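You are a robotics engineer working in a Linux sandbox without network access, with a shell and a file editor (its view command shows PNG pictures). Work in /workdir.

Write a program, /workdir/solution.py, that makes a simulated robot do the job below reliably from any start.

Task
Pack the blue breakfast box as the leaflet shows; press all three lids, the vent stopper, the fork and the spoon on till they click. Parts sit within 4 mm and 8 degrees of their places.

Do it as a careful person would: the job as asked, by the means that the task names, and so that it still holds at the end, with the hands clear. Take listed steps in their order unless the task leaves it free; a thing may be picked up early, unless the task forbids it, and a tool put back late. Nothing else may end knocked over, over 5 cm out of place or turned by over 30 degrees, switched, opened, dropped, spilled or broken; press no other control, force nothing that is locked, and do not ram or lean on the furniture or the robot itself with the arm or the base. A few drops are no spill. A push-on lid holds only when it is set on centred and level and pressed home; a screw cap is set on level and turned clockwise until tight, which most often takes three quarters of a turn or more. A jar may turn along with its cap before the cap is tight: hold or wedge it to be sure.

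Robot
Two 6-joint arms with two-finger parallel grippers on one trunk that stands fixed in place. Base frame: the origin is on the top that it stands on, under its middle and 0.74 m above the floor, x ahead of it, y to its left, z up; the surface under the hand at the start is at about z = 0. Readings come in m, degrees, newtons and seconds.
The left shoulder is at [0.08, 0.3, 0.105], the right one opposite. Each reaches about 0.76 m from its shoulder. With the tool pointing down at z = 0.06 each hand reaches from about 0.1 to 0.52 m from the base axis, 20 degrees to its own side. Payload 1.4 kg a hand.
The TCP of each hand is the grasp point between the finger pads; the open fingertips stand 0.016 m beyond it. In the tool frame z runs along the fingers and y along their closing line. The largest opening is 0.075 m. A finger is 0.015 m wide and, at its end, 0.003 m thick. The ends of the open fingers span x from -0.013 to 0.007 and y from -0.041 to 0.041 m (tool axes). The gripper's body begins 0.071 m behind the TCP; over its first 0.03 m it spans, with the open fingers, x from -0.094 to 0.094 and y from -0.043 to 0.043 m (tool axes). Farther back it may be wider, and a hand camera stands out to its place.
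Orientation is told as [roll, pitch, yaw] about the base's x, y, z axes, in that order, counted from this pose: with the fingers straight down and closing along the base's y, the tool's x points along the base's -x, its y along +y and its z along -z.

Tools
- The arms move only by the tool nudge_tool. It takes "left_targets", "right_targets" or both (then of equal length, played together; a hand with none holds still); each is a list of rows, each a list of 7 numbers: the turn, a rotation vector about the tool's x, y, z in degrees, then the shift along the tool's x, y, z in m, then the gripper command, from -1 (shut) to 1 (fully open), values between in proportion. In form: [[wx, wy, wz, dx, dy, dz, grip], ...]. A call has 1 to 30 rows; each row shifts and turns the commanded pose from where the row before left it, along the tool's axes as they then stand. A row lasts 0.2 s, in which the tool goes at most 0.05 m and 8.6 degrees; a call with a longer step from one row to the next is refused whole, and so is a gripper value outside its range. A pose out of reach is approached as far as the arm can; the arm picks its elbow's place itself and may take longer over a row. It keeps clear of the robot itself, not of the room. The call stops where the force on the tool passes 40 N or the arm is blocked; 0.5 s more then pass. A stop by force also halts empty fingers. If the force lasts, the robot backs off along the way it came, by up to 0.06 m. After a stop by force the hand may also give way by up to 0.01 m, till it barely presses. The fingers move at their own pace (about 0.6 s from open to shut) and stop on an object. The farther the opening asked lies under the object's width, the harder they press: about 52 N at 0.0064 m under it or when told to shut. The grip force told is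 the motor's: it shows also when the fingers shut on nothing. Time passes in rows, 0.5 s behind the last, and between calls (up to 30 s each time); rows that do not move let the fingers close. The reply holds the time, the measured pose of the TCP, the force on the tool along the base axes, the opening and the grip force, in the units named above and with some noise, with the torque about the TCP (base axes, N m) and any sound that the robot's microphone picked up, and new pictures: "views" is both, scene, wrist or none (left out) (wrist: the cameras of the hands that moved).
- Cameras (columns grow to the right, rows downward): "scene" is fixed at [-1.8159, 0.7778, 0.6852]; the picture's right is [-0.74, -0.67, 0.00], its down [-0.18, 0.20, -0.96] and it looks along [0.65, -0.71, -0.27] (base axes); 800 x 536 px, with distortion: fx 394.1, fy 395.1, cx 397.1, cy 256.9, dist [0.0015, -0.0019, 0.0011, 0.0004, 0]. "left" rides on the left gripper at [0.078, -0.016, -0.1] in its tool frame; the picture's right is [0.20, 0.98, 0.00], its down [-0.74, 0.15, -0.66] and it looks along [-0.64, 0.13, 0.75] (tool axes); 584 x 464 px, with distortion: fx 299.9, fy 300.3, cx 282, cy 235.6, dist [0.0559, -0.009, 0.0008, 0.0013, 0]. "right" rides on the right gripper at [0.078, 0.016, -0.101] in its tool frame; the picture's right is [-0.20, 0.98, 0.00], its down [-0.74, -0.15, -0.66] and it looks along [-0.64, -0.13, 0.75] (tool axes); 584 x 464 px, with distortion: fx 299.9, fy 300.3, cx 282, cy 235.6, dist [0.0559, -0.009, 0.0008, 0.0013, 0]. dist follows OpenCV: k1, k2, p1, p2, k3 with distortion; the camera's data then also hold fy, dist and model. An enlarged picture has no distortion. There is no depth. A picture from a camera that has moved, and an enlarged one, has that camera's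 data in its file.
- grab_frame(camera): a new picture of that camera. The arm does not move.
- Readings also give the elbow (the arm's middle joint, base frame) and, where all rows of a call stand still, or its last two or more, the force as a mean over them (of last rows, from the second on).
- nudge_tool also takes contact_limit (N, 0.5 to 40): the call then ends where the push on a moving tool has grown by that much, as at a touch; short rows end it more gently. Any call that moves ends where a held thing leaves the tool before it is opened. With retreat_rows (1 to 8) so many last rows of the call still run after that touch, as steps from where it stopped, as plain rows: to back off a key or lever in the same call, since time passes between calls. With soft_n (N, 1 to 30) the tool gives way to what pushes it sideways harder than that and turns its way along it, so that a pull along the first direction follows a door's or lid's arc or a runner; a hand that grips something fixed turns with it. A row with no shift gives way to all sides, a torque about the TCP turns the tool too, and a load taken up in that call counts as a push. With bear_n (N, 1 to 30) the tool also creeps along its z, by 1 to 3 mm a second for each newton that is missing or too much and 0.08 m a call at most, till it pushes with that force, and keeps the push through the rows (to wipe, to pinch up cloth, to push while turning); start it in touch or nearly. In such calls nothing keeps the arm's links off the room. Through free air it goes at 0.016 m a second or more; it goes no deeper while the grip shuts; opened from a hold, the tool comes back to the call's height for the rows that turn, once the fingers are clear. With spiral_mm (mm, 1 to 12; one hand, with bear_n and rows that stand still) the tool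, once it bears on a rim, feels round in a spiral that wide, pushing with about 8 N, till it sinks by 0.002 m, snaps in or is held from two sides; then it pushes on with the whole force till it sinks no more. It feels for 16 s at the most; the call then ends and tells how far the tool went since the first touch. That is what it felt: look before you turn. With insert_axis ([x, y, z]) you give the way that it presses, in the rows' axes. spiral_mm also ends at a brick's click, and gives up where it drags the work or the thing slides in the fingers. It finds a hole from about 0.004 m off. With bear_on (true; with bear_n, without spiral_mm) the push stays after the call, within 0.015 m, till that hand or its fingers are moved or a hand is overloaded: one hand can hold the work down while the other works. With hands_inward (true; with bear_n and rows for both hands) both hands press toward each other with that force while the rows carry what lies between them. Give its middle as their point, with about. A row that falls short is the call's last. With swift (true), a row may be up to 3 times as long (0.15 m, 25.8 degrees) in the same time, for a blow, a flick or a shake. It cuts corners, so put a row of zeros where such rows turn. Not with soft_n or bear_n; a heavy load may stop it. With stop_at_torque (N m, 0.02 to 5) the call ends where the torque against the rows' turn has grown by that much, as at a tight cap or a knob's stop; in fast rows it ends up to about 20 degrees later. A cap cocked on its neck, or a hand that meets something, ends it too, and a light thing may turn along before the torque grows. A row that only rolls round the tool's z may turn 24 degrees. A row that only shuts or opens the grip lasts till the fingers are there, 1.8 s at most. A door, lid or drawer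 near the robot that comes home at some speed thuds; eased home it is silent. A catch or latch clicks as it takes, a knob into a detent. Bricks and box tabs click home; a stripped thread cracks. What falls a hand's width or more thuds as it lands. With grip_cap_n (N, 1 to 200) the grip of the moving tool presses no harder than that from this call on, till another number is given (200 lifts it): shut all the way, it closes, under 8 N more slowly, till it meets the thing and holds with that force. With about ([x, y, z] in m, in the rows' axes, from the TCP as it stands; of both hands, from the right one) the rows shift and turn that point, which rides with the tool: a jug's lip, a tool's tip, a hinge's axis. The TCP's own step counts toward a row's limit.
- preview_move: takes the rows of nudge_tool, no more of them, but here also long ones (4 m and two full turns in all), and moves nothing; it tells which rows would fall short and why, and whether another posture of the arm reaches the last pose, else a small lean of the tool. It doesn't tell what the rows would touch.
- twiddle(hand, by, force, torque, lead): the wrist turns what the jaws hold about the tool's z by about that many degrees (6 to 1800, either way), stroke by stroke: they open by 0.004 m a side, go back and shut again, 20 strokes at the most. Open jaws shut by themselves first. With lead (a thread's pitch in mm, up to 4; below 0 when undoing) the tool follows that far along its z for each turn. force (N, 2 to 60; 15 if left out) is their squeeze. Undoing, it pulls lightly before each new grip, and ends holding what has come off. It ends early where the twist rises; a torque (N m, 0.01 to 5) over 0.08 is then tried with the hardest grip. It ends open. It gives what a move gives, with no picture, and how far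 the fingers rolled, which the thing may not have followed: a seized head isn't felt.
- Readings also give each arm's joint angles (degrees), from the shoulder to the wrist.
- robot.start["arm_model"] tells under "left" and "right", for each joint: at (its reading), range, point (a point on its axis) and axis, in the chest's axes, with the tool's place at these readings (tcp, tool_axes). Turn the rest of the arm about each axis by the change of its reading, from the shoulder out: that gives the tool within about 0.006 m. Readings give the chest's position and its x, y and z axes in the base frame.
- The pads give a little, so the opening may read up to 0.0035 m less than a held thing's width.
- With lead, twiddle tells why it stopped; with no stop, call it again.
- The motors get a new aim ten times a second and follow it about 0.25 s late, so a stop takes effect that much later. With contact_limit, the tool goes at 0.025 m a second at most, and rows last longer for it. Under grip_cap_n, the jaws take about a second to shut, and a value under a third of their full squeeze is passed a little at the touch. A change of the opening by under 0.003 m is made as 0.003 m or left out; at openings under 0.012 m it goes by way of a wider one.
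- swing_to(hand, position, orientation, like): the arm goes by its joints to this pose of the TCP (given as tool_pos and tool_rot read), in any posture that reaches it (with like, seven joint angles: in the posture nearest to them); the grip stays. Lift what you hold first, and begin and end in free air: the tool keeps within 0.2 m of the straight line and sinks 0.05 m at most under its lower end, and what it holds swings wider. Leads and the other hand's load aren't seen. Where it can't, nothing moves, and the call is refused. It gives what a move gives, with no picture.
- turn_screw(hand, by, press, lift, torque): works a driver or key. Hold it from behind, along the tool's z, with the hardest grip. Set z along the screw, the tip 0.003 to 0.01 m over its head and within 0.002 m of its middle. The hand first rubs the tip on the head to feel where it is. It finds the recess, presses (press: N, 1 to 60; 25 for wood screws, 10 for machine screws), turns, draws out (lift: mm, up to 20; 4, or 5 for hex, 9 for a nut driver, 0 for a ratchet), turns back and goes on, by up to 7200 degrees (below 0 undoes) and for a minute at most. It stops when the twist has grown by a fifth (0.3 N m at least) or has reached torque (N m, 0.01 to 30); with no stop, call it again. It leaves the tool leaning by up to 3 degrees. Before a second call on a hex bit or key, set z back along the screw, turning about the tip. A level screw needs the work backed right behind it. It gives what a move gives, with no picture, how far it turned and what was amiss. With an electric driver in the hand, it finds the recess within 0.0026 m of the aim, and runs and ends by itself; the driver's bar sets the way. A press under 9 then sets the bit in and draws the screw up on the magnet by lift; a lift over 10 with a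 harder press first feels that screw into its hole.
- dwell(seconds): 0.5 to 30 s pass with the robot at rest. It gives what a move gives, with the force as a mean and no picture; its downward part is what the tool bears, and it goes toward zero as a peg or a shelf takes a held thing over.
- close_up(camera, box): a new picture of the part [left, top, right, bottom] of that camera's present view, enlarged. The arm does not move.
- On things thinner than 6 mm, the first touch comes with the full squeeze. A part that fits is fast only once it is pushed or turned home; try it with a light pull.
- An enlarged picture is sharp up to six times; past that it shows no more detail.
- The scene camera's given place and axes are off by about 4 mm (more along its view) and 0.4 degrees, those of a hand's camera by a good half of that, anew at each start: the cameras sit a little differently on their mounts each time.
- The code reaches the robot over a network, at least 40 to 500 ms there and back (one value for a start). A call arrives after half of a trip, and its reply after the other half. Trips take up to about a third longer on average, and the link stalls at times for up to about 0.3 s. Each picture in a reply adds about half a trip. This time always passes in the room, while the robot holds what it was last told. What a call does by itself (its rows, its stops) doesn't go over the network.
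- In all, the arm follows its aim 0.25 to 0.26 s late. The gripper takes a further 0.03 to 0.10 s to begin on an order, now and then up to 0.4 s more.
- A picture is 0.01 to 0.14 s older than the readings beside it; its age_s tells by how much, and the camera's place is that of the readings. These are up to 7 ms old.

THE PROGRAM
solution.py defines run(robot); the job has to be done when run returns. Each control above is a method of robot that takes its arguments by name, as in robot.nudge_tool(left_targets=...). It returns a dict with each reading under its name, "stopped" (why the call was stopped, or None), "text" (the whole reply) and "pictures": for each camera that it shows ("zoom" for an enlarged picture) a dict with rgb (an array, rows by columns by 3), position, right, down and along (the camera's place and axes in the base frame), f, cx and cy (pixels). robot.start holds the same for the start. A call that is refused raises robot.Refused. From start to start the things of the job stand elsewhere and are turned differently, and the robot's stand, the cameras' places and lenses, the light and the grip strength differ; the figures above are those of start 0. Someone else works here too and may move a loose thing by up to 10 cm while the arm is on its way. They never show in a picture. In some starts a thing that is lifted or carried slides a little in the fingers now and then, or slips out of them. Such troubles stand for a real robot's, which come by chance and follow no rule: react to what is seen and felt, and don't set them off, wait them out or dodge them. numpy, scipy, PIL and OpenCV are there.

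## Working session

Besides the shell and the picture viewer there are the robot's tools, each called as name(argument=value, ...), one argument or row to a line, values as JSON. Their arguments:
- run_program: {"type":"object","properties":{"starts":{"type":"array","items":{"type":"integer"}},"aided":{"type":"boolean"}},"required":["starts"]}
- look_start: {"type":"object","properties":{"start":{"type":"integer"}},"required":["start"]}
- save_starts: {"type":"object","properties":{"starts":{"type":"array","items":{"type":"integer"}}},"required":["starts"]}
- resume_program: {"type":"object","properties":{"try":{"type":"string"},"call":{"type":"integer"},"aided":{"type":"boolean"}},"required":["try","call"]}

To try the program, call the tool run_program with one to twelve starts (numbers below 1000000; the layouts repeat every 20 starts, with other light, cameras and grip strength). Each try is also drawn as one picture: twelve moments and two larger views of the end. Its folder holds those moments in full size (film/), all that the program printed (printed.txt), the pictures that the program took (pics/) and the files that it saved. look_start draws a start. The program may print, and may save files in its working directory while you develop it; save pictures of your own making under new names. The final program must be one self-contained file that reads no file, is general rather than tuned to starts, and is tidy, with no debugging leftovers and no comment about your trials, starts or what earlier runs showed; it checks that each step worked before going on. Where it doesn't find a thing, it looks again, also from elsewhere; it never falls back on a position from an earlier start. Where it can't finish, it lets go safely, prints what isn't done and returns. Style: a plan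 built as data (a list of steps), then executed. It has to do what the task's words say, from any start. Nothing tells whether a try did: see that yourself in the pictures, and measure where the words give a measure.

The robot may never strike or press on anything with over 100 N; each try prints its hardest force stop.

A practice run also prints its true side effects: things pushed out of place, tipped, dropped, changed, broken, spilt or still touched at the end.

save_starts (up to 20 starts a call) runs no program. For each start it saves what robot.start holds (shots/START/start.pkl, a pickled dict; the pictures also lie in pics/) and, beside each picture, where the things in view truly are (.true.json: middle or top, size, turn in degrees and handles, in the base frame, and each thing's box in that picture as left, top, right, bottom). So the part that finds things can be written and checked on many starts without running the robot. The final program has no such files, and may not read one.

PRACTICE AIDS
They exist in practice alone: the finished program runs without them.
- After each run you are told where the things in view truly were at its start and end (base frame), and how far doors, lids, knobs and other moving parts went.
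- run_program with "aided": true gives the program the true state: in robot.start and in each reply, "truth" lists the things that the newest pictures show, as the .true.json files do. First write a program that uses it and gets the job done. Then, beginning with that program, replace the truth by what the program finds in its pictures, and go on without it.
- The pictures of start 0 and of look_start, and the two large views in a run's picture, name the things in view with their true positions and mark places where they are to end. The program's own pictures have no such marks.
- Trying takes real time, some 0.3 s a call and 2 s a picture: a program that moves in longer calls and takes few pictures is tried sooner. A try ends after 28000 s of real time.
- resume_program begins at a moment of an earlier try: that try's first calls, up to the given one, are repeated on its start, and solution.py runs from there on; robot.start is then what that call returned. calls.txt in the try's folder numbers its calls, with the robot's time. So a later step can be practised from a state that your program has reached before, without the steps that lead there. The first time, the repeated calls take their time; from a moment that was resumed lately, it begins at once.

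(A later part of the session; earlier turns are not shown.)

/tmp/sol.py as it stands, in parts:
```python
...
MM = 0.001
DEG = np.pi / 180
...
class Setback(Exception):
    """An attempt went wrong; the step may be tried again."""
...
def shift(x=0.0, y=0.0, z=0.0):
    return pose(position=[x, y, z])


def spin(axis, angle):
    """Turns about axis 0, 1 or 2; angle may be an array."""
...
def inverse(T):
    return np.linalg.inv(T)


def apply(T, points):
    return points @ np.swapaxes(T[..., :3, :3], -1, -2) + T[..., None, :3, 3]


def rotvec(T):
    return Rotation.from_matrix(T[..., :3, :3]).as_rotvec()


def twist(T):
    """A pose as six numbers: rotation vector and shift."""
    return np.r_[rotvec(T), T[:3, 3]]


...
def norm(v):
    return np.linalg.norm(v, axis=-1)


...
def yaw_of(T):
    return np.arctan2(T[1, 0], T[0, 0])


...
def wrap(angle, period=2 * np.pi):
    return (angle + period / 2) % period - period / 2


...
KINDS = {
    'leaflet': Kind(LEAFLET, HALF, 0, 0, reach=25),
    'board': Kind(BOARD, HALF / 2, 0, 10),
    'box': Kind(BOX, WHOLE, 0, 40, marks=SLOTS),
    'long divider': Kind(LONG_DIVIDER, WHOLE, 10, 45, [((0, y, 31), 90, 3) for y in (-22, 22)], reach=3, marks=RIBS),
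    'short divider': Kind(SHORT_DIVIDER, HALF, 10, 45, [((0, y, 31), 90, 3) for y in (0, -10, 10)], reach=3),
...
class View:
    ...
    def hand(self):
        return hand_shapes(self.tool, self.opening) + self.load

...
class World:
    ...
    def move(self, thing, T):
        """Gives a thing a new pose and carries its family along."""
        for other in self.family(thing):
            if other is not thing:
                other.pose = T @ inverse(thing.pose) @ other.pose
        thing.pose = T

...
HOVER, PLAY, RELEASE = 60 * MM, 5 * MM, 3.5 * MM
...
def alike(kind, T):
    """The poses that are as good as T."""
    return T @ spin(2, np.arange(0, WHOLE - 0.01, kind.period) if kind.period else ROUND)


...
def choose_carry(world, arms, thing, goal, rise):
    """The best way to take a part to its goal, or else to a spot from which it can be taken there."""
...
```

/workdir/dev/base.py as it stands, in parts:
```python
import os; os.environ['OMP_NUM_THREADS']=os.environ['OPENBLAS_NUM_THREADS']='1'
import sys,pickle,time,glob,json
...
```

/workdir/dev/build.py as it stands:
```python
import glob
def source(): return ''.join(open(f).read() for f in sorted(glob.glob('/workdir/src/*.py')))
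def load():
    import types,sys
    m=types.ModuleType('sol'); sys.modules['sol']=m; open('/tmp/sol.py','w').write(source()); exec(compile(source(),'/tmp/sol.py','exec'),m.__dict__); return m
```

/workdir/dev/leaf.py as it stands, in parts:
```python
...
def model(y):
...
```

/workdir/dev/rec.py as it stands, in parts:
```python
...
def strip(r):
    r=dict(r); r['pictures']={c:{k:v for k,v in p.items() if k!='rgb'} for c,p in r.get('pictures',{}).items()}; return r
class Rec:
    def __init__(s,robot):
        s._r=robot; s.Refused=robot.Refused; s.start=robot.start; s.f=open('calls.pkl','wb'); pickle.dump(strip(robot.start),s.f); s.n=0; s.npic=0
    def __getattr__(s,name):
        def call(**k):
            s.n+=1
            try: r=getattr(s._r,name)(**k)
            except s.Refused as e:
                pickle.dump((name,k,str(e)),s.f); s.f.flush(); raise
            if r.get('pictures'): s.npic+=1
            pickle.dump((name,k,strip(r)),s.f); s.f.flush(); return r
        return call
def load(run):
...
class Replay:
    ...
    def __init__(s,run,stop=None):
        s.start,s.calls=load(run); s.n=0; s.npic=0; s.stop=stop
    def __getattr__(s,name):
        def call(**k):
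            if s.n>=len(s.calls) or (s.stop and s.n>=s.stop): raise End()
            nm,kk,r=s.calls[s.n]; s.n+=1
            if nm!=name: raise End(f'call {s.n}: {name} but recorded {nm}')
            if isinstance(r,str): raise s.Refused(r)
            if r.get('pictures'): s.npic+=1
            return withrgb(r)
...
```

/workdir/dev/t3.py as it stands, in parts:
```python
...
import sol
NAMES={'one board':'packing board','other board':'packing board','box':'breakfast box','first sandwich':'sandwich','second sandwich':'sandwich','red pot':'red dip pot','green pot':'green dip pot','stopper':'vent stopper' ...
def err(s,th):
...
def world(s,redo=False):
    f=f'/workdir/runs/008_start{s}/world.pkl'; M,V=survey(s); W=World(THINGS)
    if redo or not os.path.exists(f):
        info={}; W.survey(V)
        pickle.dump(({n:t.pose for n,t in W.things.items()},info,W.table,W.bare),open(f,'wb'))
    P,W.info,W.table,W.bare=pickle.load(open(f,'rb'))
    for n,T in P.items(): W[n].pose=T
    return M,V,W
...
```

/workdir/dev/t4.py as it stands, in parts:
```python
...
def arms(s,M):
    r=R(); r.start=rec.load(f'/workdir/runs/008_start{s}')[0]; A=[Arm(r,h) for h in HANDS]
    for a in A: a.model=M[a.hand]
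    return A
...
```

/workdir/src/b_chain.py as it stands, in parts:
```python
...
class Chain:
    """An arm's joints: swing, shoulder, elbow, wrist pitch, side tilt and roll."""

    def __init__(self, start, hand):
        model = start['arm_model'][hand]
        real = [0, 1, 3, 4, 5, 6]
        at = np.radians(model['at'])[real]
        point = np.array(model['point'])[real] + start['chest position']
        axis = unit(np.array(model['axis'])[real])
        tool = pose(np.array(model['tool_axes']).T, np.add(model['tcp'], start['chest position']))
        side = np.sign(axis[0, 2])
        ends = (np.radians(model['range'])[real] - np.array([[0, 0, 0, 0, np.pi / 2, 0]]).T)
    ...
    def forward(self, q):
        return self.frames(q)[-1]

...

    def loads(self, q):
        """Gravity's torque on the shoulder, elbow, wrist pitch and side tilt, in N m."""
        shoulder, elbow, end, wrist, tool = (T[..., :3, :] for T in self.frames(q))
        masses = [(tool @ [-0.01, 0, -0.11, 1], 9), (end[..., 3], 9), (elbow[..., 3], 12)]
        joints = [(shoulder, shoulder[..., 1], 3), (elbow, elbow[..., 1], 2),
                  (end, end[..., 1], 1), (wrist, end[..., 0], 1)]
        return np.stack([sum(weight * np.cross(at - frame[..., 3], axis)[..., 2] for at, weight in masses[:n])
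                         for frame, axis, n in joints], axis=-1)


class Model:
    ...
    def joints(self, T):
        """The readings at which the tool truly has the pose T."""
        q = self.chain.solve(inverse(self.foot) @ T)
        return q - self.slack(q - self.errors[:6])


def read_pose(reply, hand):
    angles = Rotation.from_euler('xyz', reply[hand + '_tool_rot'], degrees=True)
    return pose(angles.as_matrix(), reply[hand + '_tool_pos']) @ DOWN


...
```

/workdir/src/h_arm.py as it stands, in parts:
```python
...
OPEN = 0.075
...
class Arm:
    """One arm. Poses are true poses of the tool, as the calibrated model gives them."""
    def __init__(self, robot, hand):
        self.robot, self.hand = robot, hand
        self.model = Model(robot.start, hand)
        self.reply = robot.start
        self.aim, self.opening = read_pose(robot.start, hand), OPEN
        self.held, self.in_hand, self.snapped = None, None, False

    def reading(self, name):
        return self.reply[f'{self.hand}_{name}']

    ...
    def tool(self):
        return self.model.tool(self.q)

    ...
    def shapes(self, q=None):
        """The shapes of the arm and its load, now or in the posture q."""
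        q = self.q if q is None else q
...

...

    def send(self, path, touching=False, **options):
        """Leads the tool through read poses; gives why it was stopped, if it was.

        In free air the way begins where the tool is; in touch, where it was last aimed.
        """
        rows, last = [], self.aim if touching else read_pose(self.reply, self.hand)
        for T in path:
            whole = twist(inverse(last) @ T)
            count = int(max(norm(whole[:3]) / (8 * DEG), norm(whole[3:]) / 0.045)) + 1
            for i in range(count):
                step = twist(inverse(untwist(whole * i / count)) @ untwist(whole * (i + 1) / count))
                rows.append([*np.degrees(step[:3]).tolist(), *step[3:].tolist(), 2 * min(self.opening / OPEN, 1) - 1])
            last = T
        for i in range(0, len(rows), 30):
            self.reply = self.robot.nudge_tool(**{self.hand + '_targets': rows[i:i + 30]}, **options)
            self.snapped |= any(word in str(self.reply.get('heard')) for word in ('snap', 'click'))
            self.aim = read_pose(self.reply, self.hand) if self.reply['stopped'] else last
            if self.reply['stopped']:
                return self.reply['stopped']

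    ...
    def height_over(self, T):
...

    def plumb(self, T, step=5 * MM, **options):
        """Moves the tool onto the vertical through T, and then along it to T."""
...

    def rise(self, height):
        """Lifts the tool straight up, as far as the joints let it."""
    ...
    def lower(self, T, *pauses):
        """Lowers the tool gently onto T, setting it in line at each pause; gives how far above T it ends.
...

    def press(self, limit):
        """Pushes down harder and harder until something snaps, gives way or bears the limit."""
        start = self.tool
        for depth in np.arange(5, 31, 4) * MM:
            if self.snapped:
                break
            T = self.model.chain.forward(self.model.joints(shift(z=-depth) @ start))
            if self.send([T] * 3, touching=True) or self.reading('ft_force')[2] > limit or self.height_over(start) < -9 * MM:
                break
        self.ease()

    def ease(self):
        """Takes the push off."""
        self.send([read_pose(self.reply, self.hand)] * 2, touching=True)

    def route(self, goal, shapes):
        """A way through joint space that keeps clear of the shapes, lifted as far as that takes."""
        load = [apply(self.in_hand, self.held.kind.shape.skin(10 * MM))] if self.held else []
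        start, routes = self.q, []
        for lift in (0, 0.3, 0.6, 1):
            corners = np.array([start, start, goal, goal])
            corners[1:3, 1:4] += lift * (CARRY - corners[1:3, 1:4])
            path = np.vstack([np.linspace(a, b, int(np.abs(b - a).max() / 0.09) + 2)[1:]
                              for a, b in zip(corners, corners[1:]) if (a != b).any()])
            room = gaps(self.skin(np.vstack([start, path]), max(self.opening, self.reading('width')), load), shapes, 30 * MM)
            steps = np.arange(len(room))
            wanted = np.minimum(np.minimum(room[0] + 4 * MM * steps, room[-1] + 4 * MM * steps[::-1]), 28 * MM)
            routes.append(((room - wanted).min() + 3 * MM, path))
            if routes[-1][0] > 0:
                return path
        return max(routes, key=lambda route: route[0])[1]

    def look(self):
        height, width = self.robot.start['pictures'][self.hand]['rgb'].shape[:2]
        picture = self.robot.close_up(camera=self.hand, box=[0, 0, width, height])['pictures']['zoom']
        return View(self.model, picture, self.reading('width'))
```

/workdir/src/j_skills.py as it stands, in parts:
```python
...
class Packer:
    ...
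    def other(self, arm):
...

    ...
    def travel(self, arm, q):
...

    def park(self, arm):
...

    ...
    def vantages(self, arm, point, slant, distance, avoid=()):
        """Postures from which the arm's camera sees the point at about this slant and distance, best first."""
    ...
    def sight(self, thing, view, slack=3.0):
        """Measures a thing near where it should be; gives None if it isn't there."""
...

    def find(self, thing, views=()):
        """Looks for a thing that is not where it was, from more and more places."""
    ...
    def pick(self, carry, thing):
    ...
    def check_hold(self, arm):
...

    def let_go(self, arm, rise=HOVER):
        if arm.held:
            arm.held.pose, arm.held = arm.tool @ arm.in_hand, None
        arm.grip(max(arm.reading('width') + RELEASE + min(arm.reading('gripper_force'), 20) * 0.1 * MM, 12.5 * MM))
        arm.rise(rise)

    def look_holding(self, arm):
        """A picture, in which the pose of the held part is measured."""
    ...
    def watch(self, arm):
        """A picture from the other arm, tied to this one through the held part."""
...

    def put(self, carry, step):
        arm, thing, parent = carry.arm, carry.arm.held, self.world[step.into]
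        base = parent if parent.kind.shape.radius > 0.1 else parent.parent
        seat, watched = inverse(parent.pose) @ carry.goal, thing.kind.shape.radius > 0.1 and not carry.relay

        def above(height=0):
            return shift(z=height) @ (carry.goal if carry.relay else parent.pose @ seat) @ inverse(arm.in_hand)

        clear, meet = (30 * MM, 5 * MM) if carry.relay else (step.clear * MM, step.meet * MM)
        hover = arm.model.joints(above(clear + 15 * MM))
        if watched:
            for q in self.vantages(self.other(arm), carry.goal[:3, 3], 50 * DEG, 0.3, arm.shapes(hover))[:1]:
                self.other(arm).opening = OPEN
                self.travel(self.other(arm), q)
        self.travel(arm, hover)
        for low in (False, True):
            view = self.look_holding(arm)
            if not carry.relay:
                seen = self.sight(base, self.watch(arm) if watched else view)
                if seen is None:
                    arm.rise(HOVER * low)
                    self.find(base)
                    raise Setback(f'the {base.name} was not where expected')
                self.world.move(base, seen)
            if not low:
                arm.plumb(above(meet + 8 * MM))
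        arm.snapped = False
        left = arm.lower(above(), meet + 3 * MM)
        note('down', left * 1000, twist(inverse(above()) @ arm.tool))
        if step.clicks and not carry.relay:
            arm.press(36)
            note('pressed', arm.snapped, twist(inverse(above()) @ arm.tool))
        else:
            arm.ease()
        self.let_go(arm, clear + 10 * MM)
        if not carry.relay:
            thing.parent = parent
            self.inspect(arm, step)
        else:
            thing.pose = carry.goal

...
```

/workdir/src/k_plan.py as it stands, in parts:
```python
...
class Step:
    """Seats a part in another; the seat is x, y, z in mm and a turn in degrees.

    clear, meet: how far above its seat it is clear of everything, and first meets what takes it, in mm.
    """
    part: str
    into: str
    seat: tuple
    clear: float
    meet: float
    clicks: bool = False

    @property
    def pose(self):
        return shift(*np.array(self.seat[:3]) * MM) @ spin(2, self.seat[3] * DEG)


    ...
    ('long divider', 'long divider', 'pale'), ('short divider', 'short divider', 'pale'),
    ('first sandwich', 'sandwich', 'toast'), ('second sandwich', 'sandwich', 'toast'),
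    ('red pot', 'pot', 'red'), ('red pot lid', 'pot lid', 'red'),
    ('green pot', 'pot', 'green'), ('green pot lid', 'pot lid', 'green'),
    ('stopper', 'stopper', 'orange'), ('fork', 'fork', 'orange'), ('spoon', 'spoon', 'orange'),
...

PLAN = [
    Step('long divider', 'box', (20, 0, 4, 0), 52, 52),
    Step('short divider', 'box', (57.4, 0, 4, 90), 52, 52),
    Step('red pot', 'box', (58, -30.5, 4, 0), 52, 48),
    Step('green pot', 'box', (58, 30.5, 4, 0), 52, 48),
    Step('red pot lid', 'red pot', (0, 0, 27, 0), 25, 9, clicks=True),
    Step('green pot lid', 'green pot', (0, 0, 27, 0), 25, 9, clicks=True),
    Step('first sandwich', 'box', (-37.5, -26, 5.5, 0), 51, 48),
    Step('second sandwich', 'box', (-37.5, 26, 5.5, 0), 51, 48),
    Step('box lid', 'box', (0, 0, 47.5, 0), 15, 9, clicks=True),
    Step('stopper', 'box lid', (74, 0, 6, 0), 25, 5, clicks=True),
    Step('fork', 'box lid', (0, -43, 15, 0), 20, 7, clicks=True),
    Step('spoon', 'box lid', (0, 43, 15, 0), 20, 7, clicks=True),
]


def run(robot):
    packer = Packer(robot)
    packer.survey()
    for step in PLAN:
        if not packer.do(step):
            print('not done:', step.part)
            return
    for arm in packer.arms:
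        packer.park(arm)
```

View /workdir/v/a.png

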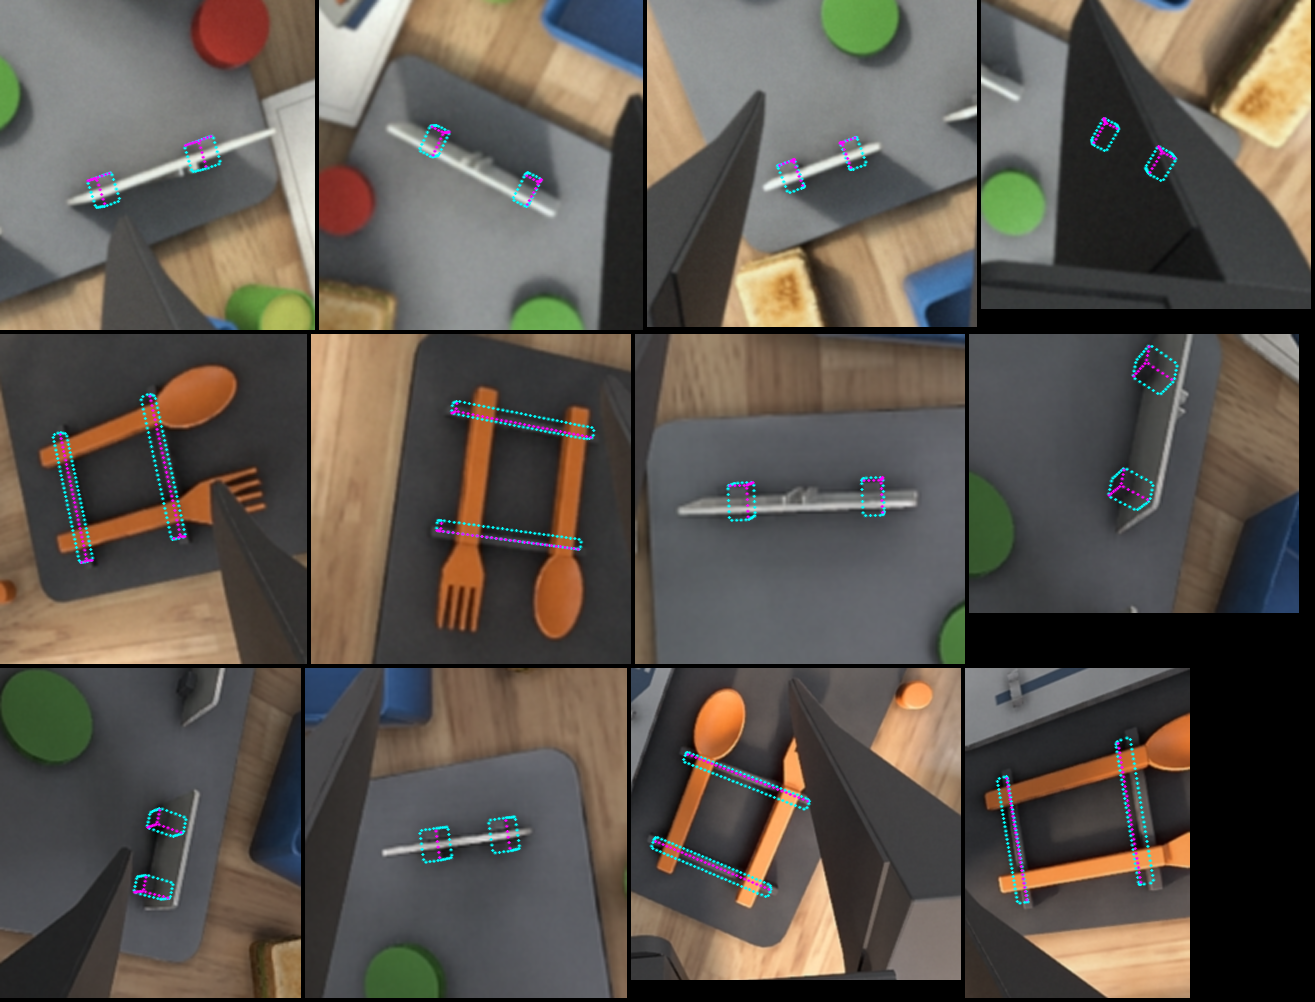

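```bash
cd /workdir; cat > dev/wrap.py <<'EOF'
"""Runs the built program with a log."""
import os; os.environ['OMP_NUM_THREADS']=os.environ['OPENBLAS_NUM_THREADS']='1'
import sys,time,traceback,pickle,numpy as np,cv2
cv2.setNumThreads(1)
import build,rec
np.set_printoptions(precision=1,suppress=True,linewidth=200)
NAMES={'box':'breakfast box','first sandwich':'sandwich','second sandwich':'sandwich','red pot':'red dip pot','green pot':'green dip pot','stopper':'vent stopper'}
def consts(S):
    out={n:v for n,v in vars(S).items() if isinstance(v,S.Shape)}; out.update({'K'+n:k for n,k in S.KINDS.items()}); return out
def dump(S,packer,robot,name):
    ids={id(v):n for n,v in consts(S).items()}; ids[id(robot)]='robot'
    class P(pickle.Pickler):
        def persistent_id(s,o):
            if isinstance(o,S.View): return 'none'
            if isinstance(o,dict) and 'pictures' in o: return 'reply'
            return ids.get(id(o))
    P(open(name,'wb')).dump(packer)
def undump(S,robot,name):
    c=consts(S); c.update(robot=robot,none=None,reply=robot.start)
    class U(pickle.Unpickler):
        def persistent_load(s,n): return c[n]
    return U(open(name,'rb')).load()
def hook(S,robot,f,states=True):
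    U=np.r_[[S.DEG]*3,[S.MM]*3]
    def fmt(w):
        if isinstance(w,S.Guess): return 'm%.2f s%.0f'%(w.match,w.seen*1000)
        if isinstance(w,np.ndarray) and w.shape==(6,): return '['+' '.join('%.1f'%x for x in w/U)+']'
        if isinstance(w,float): return '%.3g'%w
        if isinstance(w,tuple) and w and w[0]=='truth': return versus(*w[1:])
        return str(w)
    def true(thing,T):
        c=[t for t in robot.truth or [] if t['name'].endswith(NAMES.get(thing.name,thing.name))]
        return min(c,key=lambda t:S.norm(np.array(t['centre'])-T[:3,3])) if c else None
    def versus(thing,T,box):
        M=T@S.shift(*thing.kind.shape.middle); e=S.inverse(box.pose)@M; per=thing.kind.period
        out='est(%.1f %.1f %.1f %.1f)'%(*e[:3,3]*1000,S.wrap(S.yaw_of(e),per/1.999)/S.DEG if per else 0)
        a,b=true(thing,M),true(box,box.pose)
        if a and b:
            y=b['yaw']*S.DEG; y+=np.pi*(abs(S.wrap(y-S.yaw_of(box.pose)))>2)
            p=S.apply(S.inverse(S.shift(*b['centre'])@S.shift(z=-0.028)@S.spin(2,y)),np.array(a['centre']))[0]*1000
            out+=' true(%.1f %.1f %.1f %.0f t%.0f)'%(*p,S.wrap(a['yaw']-b['yaw'],90) if per else 0,a['tilt'])
        return out
    def note(*w): print('#%d/%d'%(robot.n,robot.npic),*map(fmt,w),file=f,flush=True)
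    S.note=note; send=S.Arm.send
    def logged(arm,rows,**o):
        r=send(arm,rows,**o); R=arm.reply; extra={k:v for k,v in R.items() if k not in('text','pictures','stopped','t','truth','stops so far') and not k.startswith(('left_','right_','chest','stopped in')) and 'joints allow' not in k and 'head pan' not in k}
        print('   .%d %s n%d'%(robot.n,arm.hand[0],len(rows)),' '.join('%s=%s'%(k[:4],v) for k,v in o.items() if k not in('touching','insert_axis')),np.array(arm.reading('tool_pos'))*1000,'F',np.array(arm.reading('ft_force')).round(),'w%.1f g%.0f'%(arm.reading('width')*1000,arm.reading('gripper_force')),(r or '').replace('stopped in ','').replace('the force on the tool ','')[:70],str(extra or '')[:300],file=f,flush=True)
        return r
    S.Arm.send=logged
    do=S.Packer.do
    def saved(packer,step):
        note('STEP',step.part,'t%.0f'%packer.arms[0].reply['t'])
        if states: dump(S,(packer,S.PLAN.index(step)),robot,'state_%d.pkl'%robot.n)
        return do(packer,step)
    S.Packer.do=saved
def run(robot):
    S=build.load(); open('source.py','w').write(build.source()); robot=rec.Rec(robot); f=open('log.txt','w'); hook(S,robot,f)
    try:
        if robot.start['t']>1:
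            packer,i=undump(S,robot,open('/workdir/dev/resume.txt').read().strip())
            S.PLAN[:]=S.PLAN[i:]; packer.survey=lambda:None
            for arm in packer.arms: arm.size=(584,464)
            S.Packer.__new__=staticmethod(lambda *a:packer); S.Packer.__init__=lambda *a:None; S.Packer.survey=lambda s:None; del packer.survey
        S.run(robot)
    except Exception: traceback.print_exc(file=f); f.flush(); print(traceback.format_exc()[-300:])
EOF
python - <<'EOF'
import re
p='/workdir/dev/rec.py'; s=open(p).read()
s=s.replace("s.n=0; s.npic=0\n    def __getattr__(s,name):\n        def call(**k):\n            s.n+=1","s.n=0; s.npic=0; s.truth=None\n    def __getattr__(s,name):\n        def call(**k):\n            s.n+=1")
s=s.replace("            if r.get('pictures'): s.npic+=1\n            pickle","            if r.get('pictures'): s.npic+=1; s.truth=r.get('truth')\n            pickle")
s=s.replace("s.stop=stop\n","s.stop=stop; s.truth=None\n").replace("            if r.get('pictures'): s.npic+=1\n            return withrgb","            if r.get('pictures'): s.npic+=1; s.truth=r.get('truth')\n            return withrgb")
open(p,'w').write(s)

p='/workdir/src/b_chain.py'; s=open(p).read()
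s=s.replace('''    """An arm's joints: swing, shoulder, elbow, wrist pitch, side tilt and roll."""
''','''    """An arm's joints: swing, shoulder, elbow, wrist pitch, side tilt and roll."""
    STIFFNESS = np.array([300, 480, 340, 25, 25, 25])
''')
s=s.replace('''    def loads(self, q):''','''    def wind_up(self, q, point):
        """How far beyond q the joints are aimed for each newton with which a point of the tool presses down."""
        heights = apply(self.forward(q + 1e-4 * np.eye(7, 6)), point)[:, 0, 2]
        return (heights[6] - heights[:6]) / 1e-4 / self.STIFFNESS

    def loads(self, q):''')
open(p,'w').write(s)

p='/workdir/src/h_arm.py'; s=open(p).read()
a=s.index('    def press(self, limit):'); b=s.index('    def ease(self):')
s=s[:a]+'''    def seek(self):
        """Bears down lightly and feels round for the way in."""
        self.send([self.aim] * 2, touching=True, bear_n=8, spiral_mm=4, insert_axis=(-self.tool[2, :3]).tolist())

    def press(self):
        """Pushes the load straight down, harder and harder, until it snaps in."""
        q, chain = self.q, self.model.chain
        wind_up = chain.wind_up(q, self.in_hand[:3, 3])
        for force in range(10, 61, 5):
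            if self.snapped or self.send([chain.forward(q + force * wind_up)] * 2, touching=True):
                break
            note('press', force, twist(inverse(chain.forward(q)) @ chain.forward(self.q)))
            if self.reading('ft_force')[2] > 36:
                break
        self.ease()

'''+s[b:]
s=s.replace("        self.held, self.in_hand, self.snapped = None, None, False\n","        self.held, self.in_hand, self.gripped, self.snapped = None, None, 0.0, False\n        self.frame = [0, 0, *robot.start['pictures'][hand]['rgb'].shape[1::-1]]\n")
s=s.replace("""        height, width = self.robot.start['pictures'][self.hand]['rgb'].shape[:2]
        picture = self.robot.close_up(camera=self.hand, box=[0, 0, width, height])['pictures']['zoom']""","""        picture = self.robot.close_up(camera=self.hand, box=self.frame)['pictures']['zoom']""")
s=s.replace("for lift in (0, 0.3, 0.6, 1):","for lift in (0, 0.1, 0.2, 0.35, 0.6, 1):")
open(p,'w').write(s)

p='/workdir/src/j_skills.py'; s=open(p).read()
a=s.index('    def put(self, carry, step):')
s=s[:a]+'''    def put(self, carry, step):
        arm, thing, parent = carry.arm, carry.arm.held, self.world[step.into]
        base = parent if parent.kind.shape.radius > 0.1 else parent.parent
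        seat, watched = inverse(parent.pose) @ carry.goal, thing.kind.shape.radius > 0.1 and not carry.relay

        def above(height=0):
            return shift(z=height) @ (carry.goal if carry.relay else parent.pose @ seat) @ inverse(arm.in_hand)

        def look():
            view = self.look_holding(arm)
            if not carry.relay:
                seen = self.sight(base, self.watch(arm) if watched else view)
                if seen is None:
                    arm.rise(clear + HOVER - arm.height_over(above()))
                    self.find(base)
                    raise Setback(f'the {base.name} was not where expected')
                self.world.move(base, seen)
                note('at', ('truth', thing, view.tool @ arm.in_hand, self.world['box']))

        clear, meet = (30 * MM, 5 * MM) if carry.relay else (step.clear * MM, step.meet * MM)
        hover = arm.model.joints(above(clear + 15 * MM))
        if watched:
            for q in self.vantages(self.other(arm), carry.goal[:3, 3], 50 * DEG, 0.3, arm.shapes(hover))[:1]:
                self.other(arm).opening = OPEN
                self.travel(self.other(arm), q)
        self.travel(arm, hover)
        look()
        arm.plumb(above(meet + 8 * MM))
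        look()
        arm.snapped = False
        loose = 4 * MM * (step.fit == 'loose' and not carry.relay)
        left = arm.lower(above(loose), meet + 3 * MM - loose)
        note('down', left * 1000, twist(inverse(above()) @ arm.tool))
        if left > step.firm * MM and not arm.snapped:
            look()
            if step.fit != 'loose':
                arm.seek()
                left = arm.height_over(above())
                note('sought', left * 1000, twist(inverse(above()) @ arm.tool))
            if left > step.firm * MM and not arm.snapped:
                arm.rise(clear + 15 * MM - left)
                raise Setback(f'the {thing.name} does not go in')
        if loose:
            look()
            left = arm.lower(above(), 2 * MM)
            note('down', left * 1000, twist(inverse(above()) @ arm.tool))
        if step.fit == 'click' and not carry.relay:
            arm.press()
            note('pressed', arm.snapped, twist(inverse(above()) @ arm.tool))
            if not arm.snapped:
                look()
                arm.rise(clear + 15 * MM)
                raise Setback(f'the {thing.name} does not click')
        else:
            arm.ease()
        self.let_go(arm, clear + 10 * MM)
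        if not carry.relay:
            thing.parent = parent
            self.inspect(arm, step)
        else:
            thing.pose = carry.goal

    def inspect(self, arm, step):
        thing, parent = self.world[step.part], self.world[step.into]
        base = parent if parent.kind.shape.radius > 0.1 else parent.parent
        self.park(self.other(arm))
        arm.opening = OPEN
        self.travel(arm, self.vantages(arm, thing.middle, 5 * DEG, 0.21)[0])
        view = arm.look()
        seen = self.sight(base, view)
        if seen is not None:
            self.world.move(base, seen)
        seat = min(alike(thing.kind, parent.pose @ step.pose), key=lambda T: norm(rotvec(inverse(T) @ thing.pose)))
        note('by feel', twist(inverse(seat) @ thing.pose))
        thing.pose = shift(*(thing.pose - seat)[:2, 3]) @ seat
        seen = self.sight(thing, view)
        if seen is not None:
            thing.pose = seen
            note('seated', twist(inverse(seat) @ thing.pose), ('truth', thing, thing.pose, self.world['box']))

    def do(self, step):
        thing, parent = self.world[step.part], self.world[step.into]
        for _ in range(6):
            try:
                holder = next((arm for arm in self.arms if arm.held), None)
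                if holder:
                    self.check_hold(holder)
                    goal = min(alike(thing.kind, parent.pose @ step.pose), key=lambda T: norm(rotvec(inverse(T) @ carry.goal)))
                    carry.goal = carry.goal if carry.relay else goal
                else:
                    carry = choose_carry(self.world, self.arms, thing, parent.pose @ step.pose, (step.clear + 15) * MM)
                    note('carry', step.part, carry.arm.hand, carry.cost, carry.relay, np.arccos(-(thing.pose @ carry.hold)[2, 2]) / DEG)
                    if not np.isfinite(carry.cost):
                        return False
                    self.pick(carry, thing)
                self.put(carry, step)
                if not carry.relay:
                    return True
            except Setback as setback:
                note('setback', setback)
        return False
'''
open(p,'w').write(s)

p='/workdir/src/k_plan.py'; s=open(p).read()
s=s.replace("    clicks: bool = False\n","    fit: str\n    firm: float = 3\n")
a=s.index('PLAN = ['); b=s.index('def run')
s=s[:a]+'''PLAN = [
    Step('long divider', 'box', (20, 0, 4, 0), 52, 52, 'slot'),
    Step('short divider', 'box', (57.4, 0, 4, 90), 52, 52, 'slot'),
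    Step('red pot', 'box', (58, -30.5, 4, 0), 52, 48, 'loose'),
    Step('green pot', 'box', (58, 30.5, 4, 0), 52, 48, 'loose'),
    Step('red pot lid', 'red pot', (0, 0, 28, 0), 25, 8, 'click', 5),
    Step('green pot lid', 'green pot', (0, 0, 28, 0), 25, 8, 'click', 5),
    Step('first sandwich', 'box', (-37.5, -27, 5.5, 0), 51, 48, 'loose'),
    Step('second sandwich', 'box', (-37.5, 27, 5.5, 0), 51, 48, 'loose'),
    Step('box lid', 'box', (0, 0, 47.5, 0), 15, 9, 'click', 6),
    Step('stopper', 'box lid', (74, 0, 6, 0), 25, 5, 'click', 4),
    Step('fork', 'box lid', (0, -43, 15, 0), 20, 7, 'click', 7),
    Step('spoon', 'box lid', (0, 43, 15, 0), 20, 7, 'click', 7),
]


'''+s[b:]
s=s.replace("""            print('not done:', step.part)
            return
""","""            print('not done:', step.part)
            if any(arm.held for arm in packer.arms):
                return
""")
open(p,'w').write(s)
EOF
cat > lg <<'EOF'
#!/bin/bash
# lg run from to [width] : log lines whose call number lies in the range
awk -v a=${2:-0} -v b=${3:-99999} '{s=$1; gsub(/[#.]/,"",s); split(s,n,"/"); if (s !~ /^[0-9]/ || (n[1]+0>=a && n[1]+0<=b)) print}' /workdir/runs/$1/log.txt | sed -E 's/  +/ /g; s/\[ /[/g; s/-0\.0/0/g; s/\.0\b//g; s/([0-9])\. /\1 /g; s/([0-9])\.\]/\1]/g' | cut -c1-${4:-200}
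EOF
./py -c "
import build; build.load()"
```

```text
(no output)
```

run_program(
  starts=[2,0,8],
  aided=true,
)

```text
start 2: the program ran to its end; ended at 1010 s after 543 calls; force stops 1, the hardest at 41 N; side effects: lunch vent is still touched; picture: runs/011_start2/film.png
truly, at the start (base frame, m): blue breakfast box middle [0.327, -0.044, 0.028], turned -98.0 degrees; long divider middle [0.404, 0.128, 0.033], turned -90.0 degrees; short divider middle [0.259, 0.13, 0.033], turned 0.0 degrees; green dip pot middle [0.151, 0.164, 0.018], turned 115.0 degrees; red dip pot middle [0.234, 0.295, 0.028], turned -90.0 degrees; toasted sandwich middle [0.34, 0.293, 0.026], turned 19.0 degrees; toasted sandwich middle [0.181, 0.005, 0.016], turned -160.0 degrees; red pot lid middle [0.332, 0.384, 0.015], turned -77.0 degrees; box lid middle [0.381, -0.314, 0.026], turned -94.0 degrees; orange fork middle [0.212, -0.285, 0.023], turned -94.0 degrees; orange spoon middle [0.272, -0.289, 0.023], turned -94.0 degrees; grey packing board middle [0.344, 0.235, 0.013], turned -90.0 degrees; black packing board middle [0.319, -0.339, 0.009], turned -94.0 degrees; leaflet middle [0.6, -0.051, 0.133], turned -90.0 degrees; napkin middle [0.326, -0.62, 0.024], its own corners [[0.333, -0.635, 0.001], [0.389, -0.701, 0.005], [0.402, -0.629, 0.031], [0.207, -0.533, 0.003]], 23% lying open
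truly, at the end (base frame, m): blue breakfast box middle [0.325, -0.054, 0.028], turned -96.0 degrees; long divider middle [0.323, -0.075, 0.027], turned -96.0 degrees; toasted sandwich middle [0.306, -0.014, 0.02], turned -97.0 degrees; toasted sandwich middle [0.184, 0.009, 0.016], turned -160.0 degrees; red pot lid middle [0.287, -0.108, 0.037], turned -144.0 degrees; box lid middle [0.308, -0.417, 0.029], turned 180.0 degrees; orange vent stopper middle [0.23, -0.419, 0.069], turned -155.0 degrees; orange fork middle [0.221, -0.294, 0.025], turned -86.0 degrees; orange spoon middle [0.199, -0.378, 0.03], turned 155.0 degrees; black packing board middle [0.319, -0.34, 0.009], turned -94.0 degrees; napkin middle [0.326, -0.62, 0.024], its own corners [[0.333, -0.635, 0.001], [0.389, -0.701, 0.005], [0.402, -0.629, 0.031], [0.207, -0.533, 0.003]], 23% lying open; leaflet middle [0.6, -0.051, 0.133], turned -90.0 degrees
not done: second sandwich
not done: box lid
not done: stopper

start 0: the program ran to its end; ended at 379 s after 185 calls; force stops 0; side effects: lunch green lid is still touched; picture: runs/011_start0/film.png
truly, at the start (base frame, m): blue breakfast box middle [0.306, -0.043, 0.028], turned -97.0 degrees; long divider middle [0.404, 0.128, 0.033], turned -90.0 degrees; short divider middle [0.259, 0.13, 0.033], turned 0.0 degrees; green dip pot middle [0.135, 0.151, 0.018], turned -166.0 degrees; red dip pot middle [0.234, 0.295, 0.028], turned -90.0 degrees; toasted sandwich middle [0.501, 0.359, 0.024], turned -55.0 degrees; toasted sandwich middle [0.173, 0.007, 0.016], turned -111.0 degrees; red pot lid middle [0.291, 0.379, 0.015], turned -117.0 degrees; box lid middle [0.461, -0.399, 0.026], turned -171.0 degrees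; orange fork middle [0.234, -0.309, 0.023], turned -90.0 degrees; orange spoon middle [0.294, -0.308, 0.023], turned -90.0 degrees; black packing board middle [0.344, -0.355, 0.009], turned -90.0 degrees; grey packing board middle [0.344, 0.235, 0.013], turned -90.0 degrees; white salad board middle [0.316, -0.36, -0.158], turned -90.0 degrees; beech toast board middle [0.316, 0.22, -0.137], turned -90.0 degrees; leaflet middle [0.609, -0.066, 0.133], turned -91.0 degrees
truly, at the end (base frame, m): blue breakfast box middle [0.306, -0.04, 0.028], turned -98.0 degrees; long divider middle [0.304, -0.061, 0.027], turned -98.0 degrees; green dip pot middle [0.084, 0.134, 0.018], turned -166.0 degrees; toasted sandwich middle [0.501, 0.358, 0.024], turned -55.0 degrees; toasted sandwich middle [0.173, 0.007, 0.016], turned -111.0 degrees; green pot lid middle [0.085, 0.135, 0.073], turned -165.0 degrees; box lid middle [0.461, -0.399, 0.026], turned -171.0 degrees; orange fork middle [0.234, -0.309, 0.023], turned -90.0 degrees; orange spoon middle [0.294, -0.308, 0.023], turned -90.0 degrees; black packing board middle [0.344, -0.355, 0.009], turned -90.0 degrees; grey packing board middle [0.344, 0.233, 0.013], turned -90.0 degrees; napkin middle [0.326, -0.62, 0.024], its own corners [[0.333, -0.635, 0.001], [0.389, -0.701, 0.005], [0.402, -0.629, 0.031], [0.207, -0.533, 0.003]], 23% lying open; beech toast board middle [0.316, 0.22, -0.137], turned -90.0 degrees; white salad board middle [0.316, -0.36, -0.158], turned -90.0 degrees
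not done: green pot
ile "/tmp/sol.py", line 1349, in look
    seen = self.sight(base, self.watch(arm) if watched else view)
  File "/tmp/sol.py", line 1250, in sight
    tilted = lean_of(thing.pose) > 2 * DEG and not thing.parent
                     ^^^^^^^^^^
AttributeError: 'NoneType' object has no attribute 'pose'

start 8: the program ran to its end; ended at 156 s after 79 calls; force stops 0; side effects: lunch long is still touched; picture: runs/011_start8/film.png
truly, at the start (base frame, m): blue breakfast box middle [0.301, -0.072, 0.028], turned -95.0 degrees; long divider middle [0.404, 0.128, 0.033], turned -90.0 degrees; short divider middle [0.259, 0.13, 0.033], turned 0.0 degrees; green dip pot middle [0.385, 0.397, 0.024], turned 157.0 degrees; red dip pot middle [0.234, 0.295, 0.028], turned -90.0 degrees; toasted sandwich middle [0.22, 0.391, 0.025], turned 165.0 degrees; toasted sandwich middle [0.493, 0.198, 0.026], turned 165.0 degrees; green pot lid middle [0.314, 0.21, 0.015], turned -90.0 degrees; red pot lid middle [0.189, 0.091, 0.011], turned 85.0 degrees; box lid middle [0.384, -0.321, 0.026], turned -91.0 degrees; orange fork middle [0.214, -0.303, 0.023], turned -91.0 degrees; orange spoon middle [0.274, -0.304, 0.023], turned -91.0 degrees; grey packing board middle [0.344, 0.235, 0.013], turned -90.0 degrees; black packing board middle [0.324, -0.351, 0.009], turned -91.0 degrees; leaflet middle [0.596, -0.06, 0.133], turned -90.0 degrees; napkin middle [0.326, -0.62, 0.024], its own corners [[0.333, -0.635, 0.001], [0.389, -0.701, 0.005], [0.402, -0.629, 0.031], [0.207, -0.533, 0.003]], 23% lying open
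truly, at the end (base frame, m): blue breakfast box middle [0.319, -0.077, 0.028], turned -96.0 degrees; long divider middle [0.311, -0.079, 0.127], turned -96.0 degrees; short divider middle [0.259, 0.13, 0.033], turned 0.0 degrees; green dip pot middle [0.385, 0.397, 0.024], turned 157.0 degrees; red dip pot middle [0.234, 0.295, 0.028], turned -90.0 degrees; toasted sandwich middle [0.22, 0.391, 0.024], turned 166.0 degrees; toasted sandwich middle [0.493, 0.198, 0.026], turned 165.0 degrees; green pot lid middle [0.314, 0.21, 0.015], turned -90.0 degrees; box lid middle [0.384, -0.321, 0.026], turned -91.0 degrees; orange fork middle [0.214, -0.303, 0.023], turned -91.0 degrees; orange spoon middle [0.274, -0.304, 0.023], turned -91.0 degrees; black packing board middle [0.324, -0.351, 0.009], turned -91.0 degrees; napkin middle [0.326, -0.62, 0.024], its own corners [[0.333, -0.635, 0.001], [0.389, -0.701, 0.005], [0.402, -0.629, 0.031], [0.207, -0.533, 0.003]], 23% lying open; leaflet middle [0.596, -0.06, 0.133], turned -90.0 degrees; grey packing board middle [0.344, 0.235, 0.013], turned -90.0 degrees
not done: long divider
```

```bash
cd /workdir; ./lg 011_start8 44 62 260; echo; ./lg 011_start0 34 400 | grep '^#' | grep -v -E 'sight|held|press [0-9]' | head -60
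```

```text
 .44 l n6 [384.8 117 124.4] F [-2 1 -2] w2.1 g54 
 .45 l n10 [265 -111.6 127.5] F [-3 7 -4] w2.1 g54 
#46/19 held long divider [-0.1 0.8 0 2.2 -1 1.5] m0.85 s142
#46/19 sight box [-0.1 -0.2 0.1 2.9 -1.6 0.6] m1.00 s344
#46/19 at est(21.9 -5.2 93.1 0) true(21.4 -4.1 83 0 t6)
 .47 l n2 [269 -111.1 120.6] F [2 -5 2] w2.1 g54 
#48/20 held long divider [-0.2 2.3 0 0.5 -0.2 0.5] m0.90 s143
#48/20 sight box [-0.1 -0.1 0.1 0.8 0 0.5] m1.00 s335
#48/20 at est(21.6 -3 84.2 0) true(21.1 -0.2 75 0 t5)
 .49 l n1 cont=15 [269.4 -111.9 117.9] F [1 1 0] w2.1 g54 
 .50 l n11 cont=15 [272 -112 69.9] F [1 -3 10] w2.1 g54 
#50/20 down 6.41 [0.2 -0.7 -0.2 -3.1 -0.5 -5.9]
#51/21 held long divider [-0.2 -0.5 0 0 0 0.4] m0.75 s70
#51/21 sight box [0 0.1 0.7 5.1 0.5 -1.1] m0.98 s584
#51/21 at est(23 -2.9 34.7 -0.5) true(22 0.5 27 0 t1)
 .52 l n2 bear=8 spir=4 [271 -113.1 68.7] F [2 2 11] w2.1 g54 {'the left tool went since the first touch': [0.0014, 0.0003, 0001]}
#52/21 sought 6.24 [0.5 0 1.7 3.2 -2.3 -7.1]
 .53 l n6 [273 -117.5 128.8] F [-3 6 -3] w2.1 g54 
#53/21 setback the long divider does not go in
 .54 l n1 [276.4 -111.5 128.1] F [3 -6 3] w2.1 g54 
#55/22 held long divider [0.1 -1.5 0 0 0.1 0.3] m0.92 s142
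#55/22 sight box [-0.1 -0.1 -2.4 3.4 -3.5 1.3] m1.00 s336
#55/22 at est(18.8 -1.7 91.3 2.1) true(18 0.9 84 2 t0)
 .56 l n1 [280 -112.8 124.4] F [-0 -1 0] w2.1 g54 
#57/23 held long divider [0 0 0 -0.1 0 0.2] m0.91 s142
#57/23 sight box [-0.1 0 -0.1 -0.7 -0.3 -0.5] m1.00 s338
#57/23 at est(20.3 2 87.8 0.5) true(19.7 4.1 81 0 t1)
 .58 l n2 cont=15 [279.7 -113 122.3] F [0 -4 9] w2.1 g55 
#58/23 down 58.8 [0 -0.4 -0.2 -12.6 0.8 -57.5]
#59/24 held long divider [0 -0.3 0 0 0 0.3] m0.88 s142
#59/24 sight box [0 0 0 -0.1 -0.2 -0.9] m1.00 s338
#59/24 at est(20.5 2.2 86.3 0.2) true(19.7 4.1 80 0 t1)
 .60 l n2 bear=8 spir=4 [278.1 -111.9 115.6] F [-2 4 -2] w2.1 g54 row 2 (left hand): it sank and bears again, or is held from two sides; {'the left tool went since the first touch': [0019, 0.0009, 0071]}
#60/24 sought 52.8 [-0.3 -1.1 0.1 -9.7 2 -51.9]
 .61 l n2 [278.5 -112.9 129.3] F [-4 4 -2] w2.1 g54 
#61/24 setback the long divider does not go in
 .62 l n1 [278.7 -115.2 129.5] F [-5 9 -4] w2.1 g54 

#34/16 STEP long divider t35
#34/16 carry long divider left 1.95 False 10
#41/18 down 0.624 [0.2 -0.2 0 0.5 0.3 -0.7]
#46/19 at est(22.9 -0.5 93.6 0.1) true(23.3 -1.2 93 0 t0)
#48/20 at est(21.8 -0.4 85.4 0.2) true(22.2 -0.3 85 0 t0)
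#50/20 down 0.886 [0.2 -0.2 0.1 -0.9 -0.3 -0.7]
#55/21 by feel [0.1 -0.1 -0.2 0.7 0.9 0.6]
#55/21 seated [0 0 -0.2 -0.3 0.9 0] est(21.7 0.9 26.8 -0.2) true(22.2 -0.3 27 -1 t0)
#55/21 STEP short divider t127
#55/21 carry short divider right 1.25 False 10
#63/23 down 0.126 [0.2 0.2 0.2 0 -0.4 -0.1]
#68/24 at est(58.8 -0.2 93.2 0.2) true(59.5 -0.8 93 0 t1)
#70/25 at est(60.1 -1.1 86.5 0) true(60.6 -1.6 87 0 t0)
#75/25 down 44 [-0.2 0.1 0 8.3 -0.1 -43.2]
#76/26 at est(57.4 -3.7 72.5 0.2) true(57.9 -4 73 0 t0)
#77/26 sought 1.51 [0 2.3 -0.6 -8.2 7.3 -2.9]
#82/27 by feel [2.3 -0.1 0.5 7.4 -6.8 1.2]
#82/27 seated [0 0 0.4 8.4 -6.3 0.1] est(51.1 -8.4 26.9 0.4) true(56.4 -8.2 27 0 t0)
#82/27 STEP red pot t133
#82/27 carry red pot left 3.17 False 20
#89/29 down 0.158 [0.3 0 0 -1.1 1.1 0.2]
#94/30 at est(57.6 -31.8 88.8 0) true(57.5 -33.2 90 0 t1)
#96/31 at est(58.2 -31.2 78.3 0) true(58.5 -33.1 80 0 t0)
#98/31 down 1.55 [0.3 0 0.2 -1.3 -0.3 -5.4]
#99/32 at est(57.9 -29.1 27.4 0) true(58.2 -31.1 29 0 t0)
#101/32 down -0.767 [-0.2 -0.1 0 0.8 0.2 0.5]
#106/33 by feel [0.2 0.2 0 -0.8 -1.1 -1]
#106/33 seated [0 0 0 -1.5 -1.7 -0.1] est(57.5 -32.8 21.8 0) true(57.5 -33.2 22 0 t0)
#106/33 STEP green pot t237
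#106/33 carry green pot right 2.01 False 10
#110/34 find green pot
#113/35 found [79.4 135.3 -0.1]
#113/35 setback the green pot was not where expected
#113/35 carry green pot right 2.09 False 10
#119/37 down 59.8 [0.1 0.2 0.5 -12.9 -1.9 -58.5]
#121/37 setback the fingers did not get round the green pot
#121/37 carry green pot right 2.05 False 10.1
#125/39 down 61.6 [0 0.2 0.6 -13.8 -1.1 -60.1]
#127/39 setback the fingers did not get round the green pot
#127/39 carry green pot right 2.05 False 10.1
#131/41 down 62.2 [-0.1 0.1 0.4 -14.1 -1 -60.7]
#133/41 setback the fingers did not get round the green pot
#133/41 carry green pot right 2.04 False 10.1
#137/43 down 62.3 [-0.1 0.2 0.1 -14.2 -0.9 -60.8]
#139/43 setback the fingers did not get round the green pot
#139/43 carry green pot right 2.04 False 10.2
#143/45 down 62.5 [-0.1 0.2 0 -14.3 -0.7 -60.9]
#145/45 setback the fingers did not get round the green pot
#145/45 STEP red pot lid t269
#145/45 carry red pot lid left 1.63 False 10
#152/47 down 1.24 [-0.2 0 0.2 -0.2 0.6 -1.2]
#157/48 at est(58.2 -36 79.2 0) true(57.6 -34.2 78 0 t0)
#159/49 at est(57.1 -31.8 53.7 0) true(57.2 -31.3 53 0 t6)
#163/49 down 2.46 [0.2 0.1 0 0.5 -0.1 -2.5]
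#169/49 pressed True [-0.2 0.2 0 1.4 -0.2 0.4]
#174/50 by feel [0 0.3 0 -1.2 -0.9 -0.5]
#174/50 seated [0 0 -0.1 0.2 0.2 0.6] est(57.5 -32.5 37.7 0) true(58.1 -32.2 37 0 t0)
#174/50 STEP green pot lid t359
#174/50 carry green pot lid left 0.647 False 0.00298
#180/52 down 1.11 [-0.3 0.1 -0.2 -0.2 -0.4 -1.1]
```

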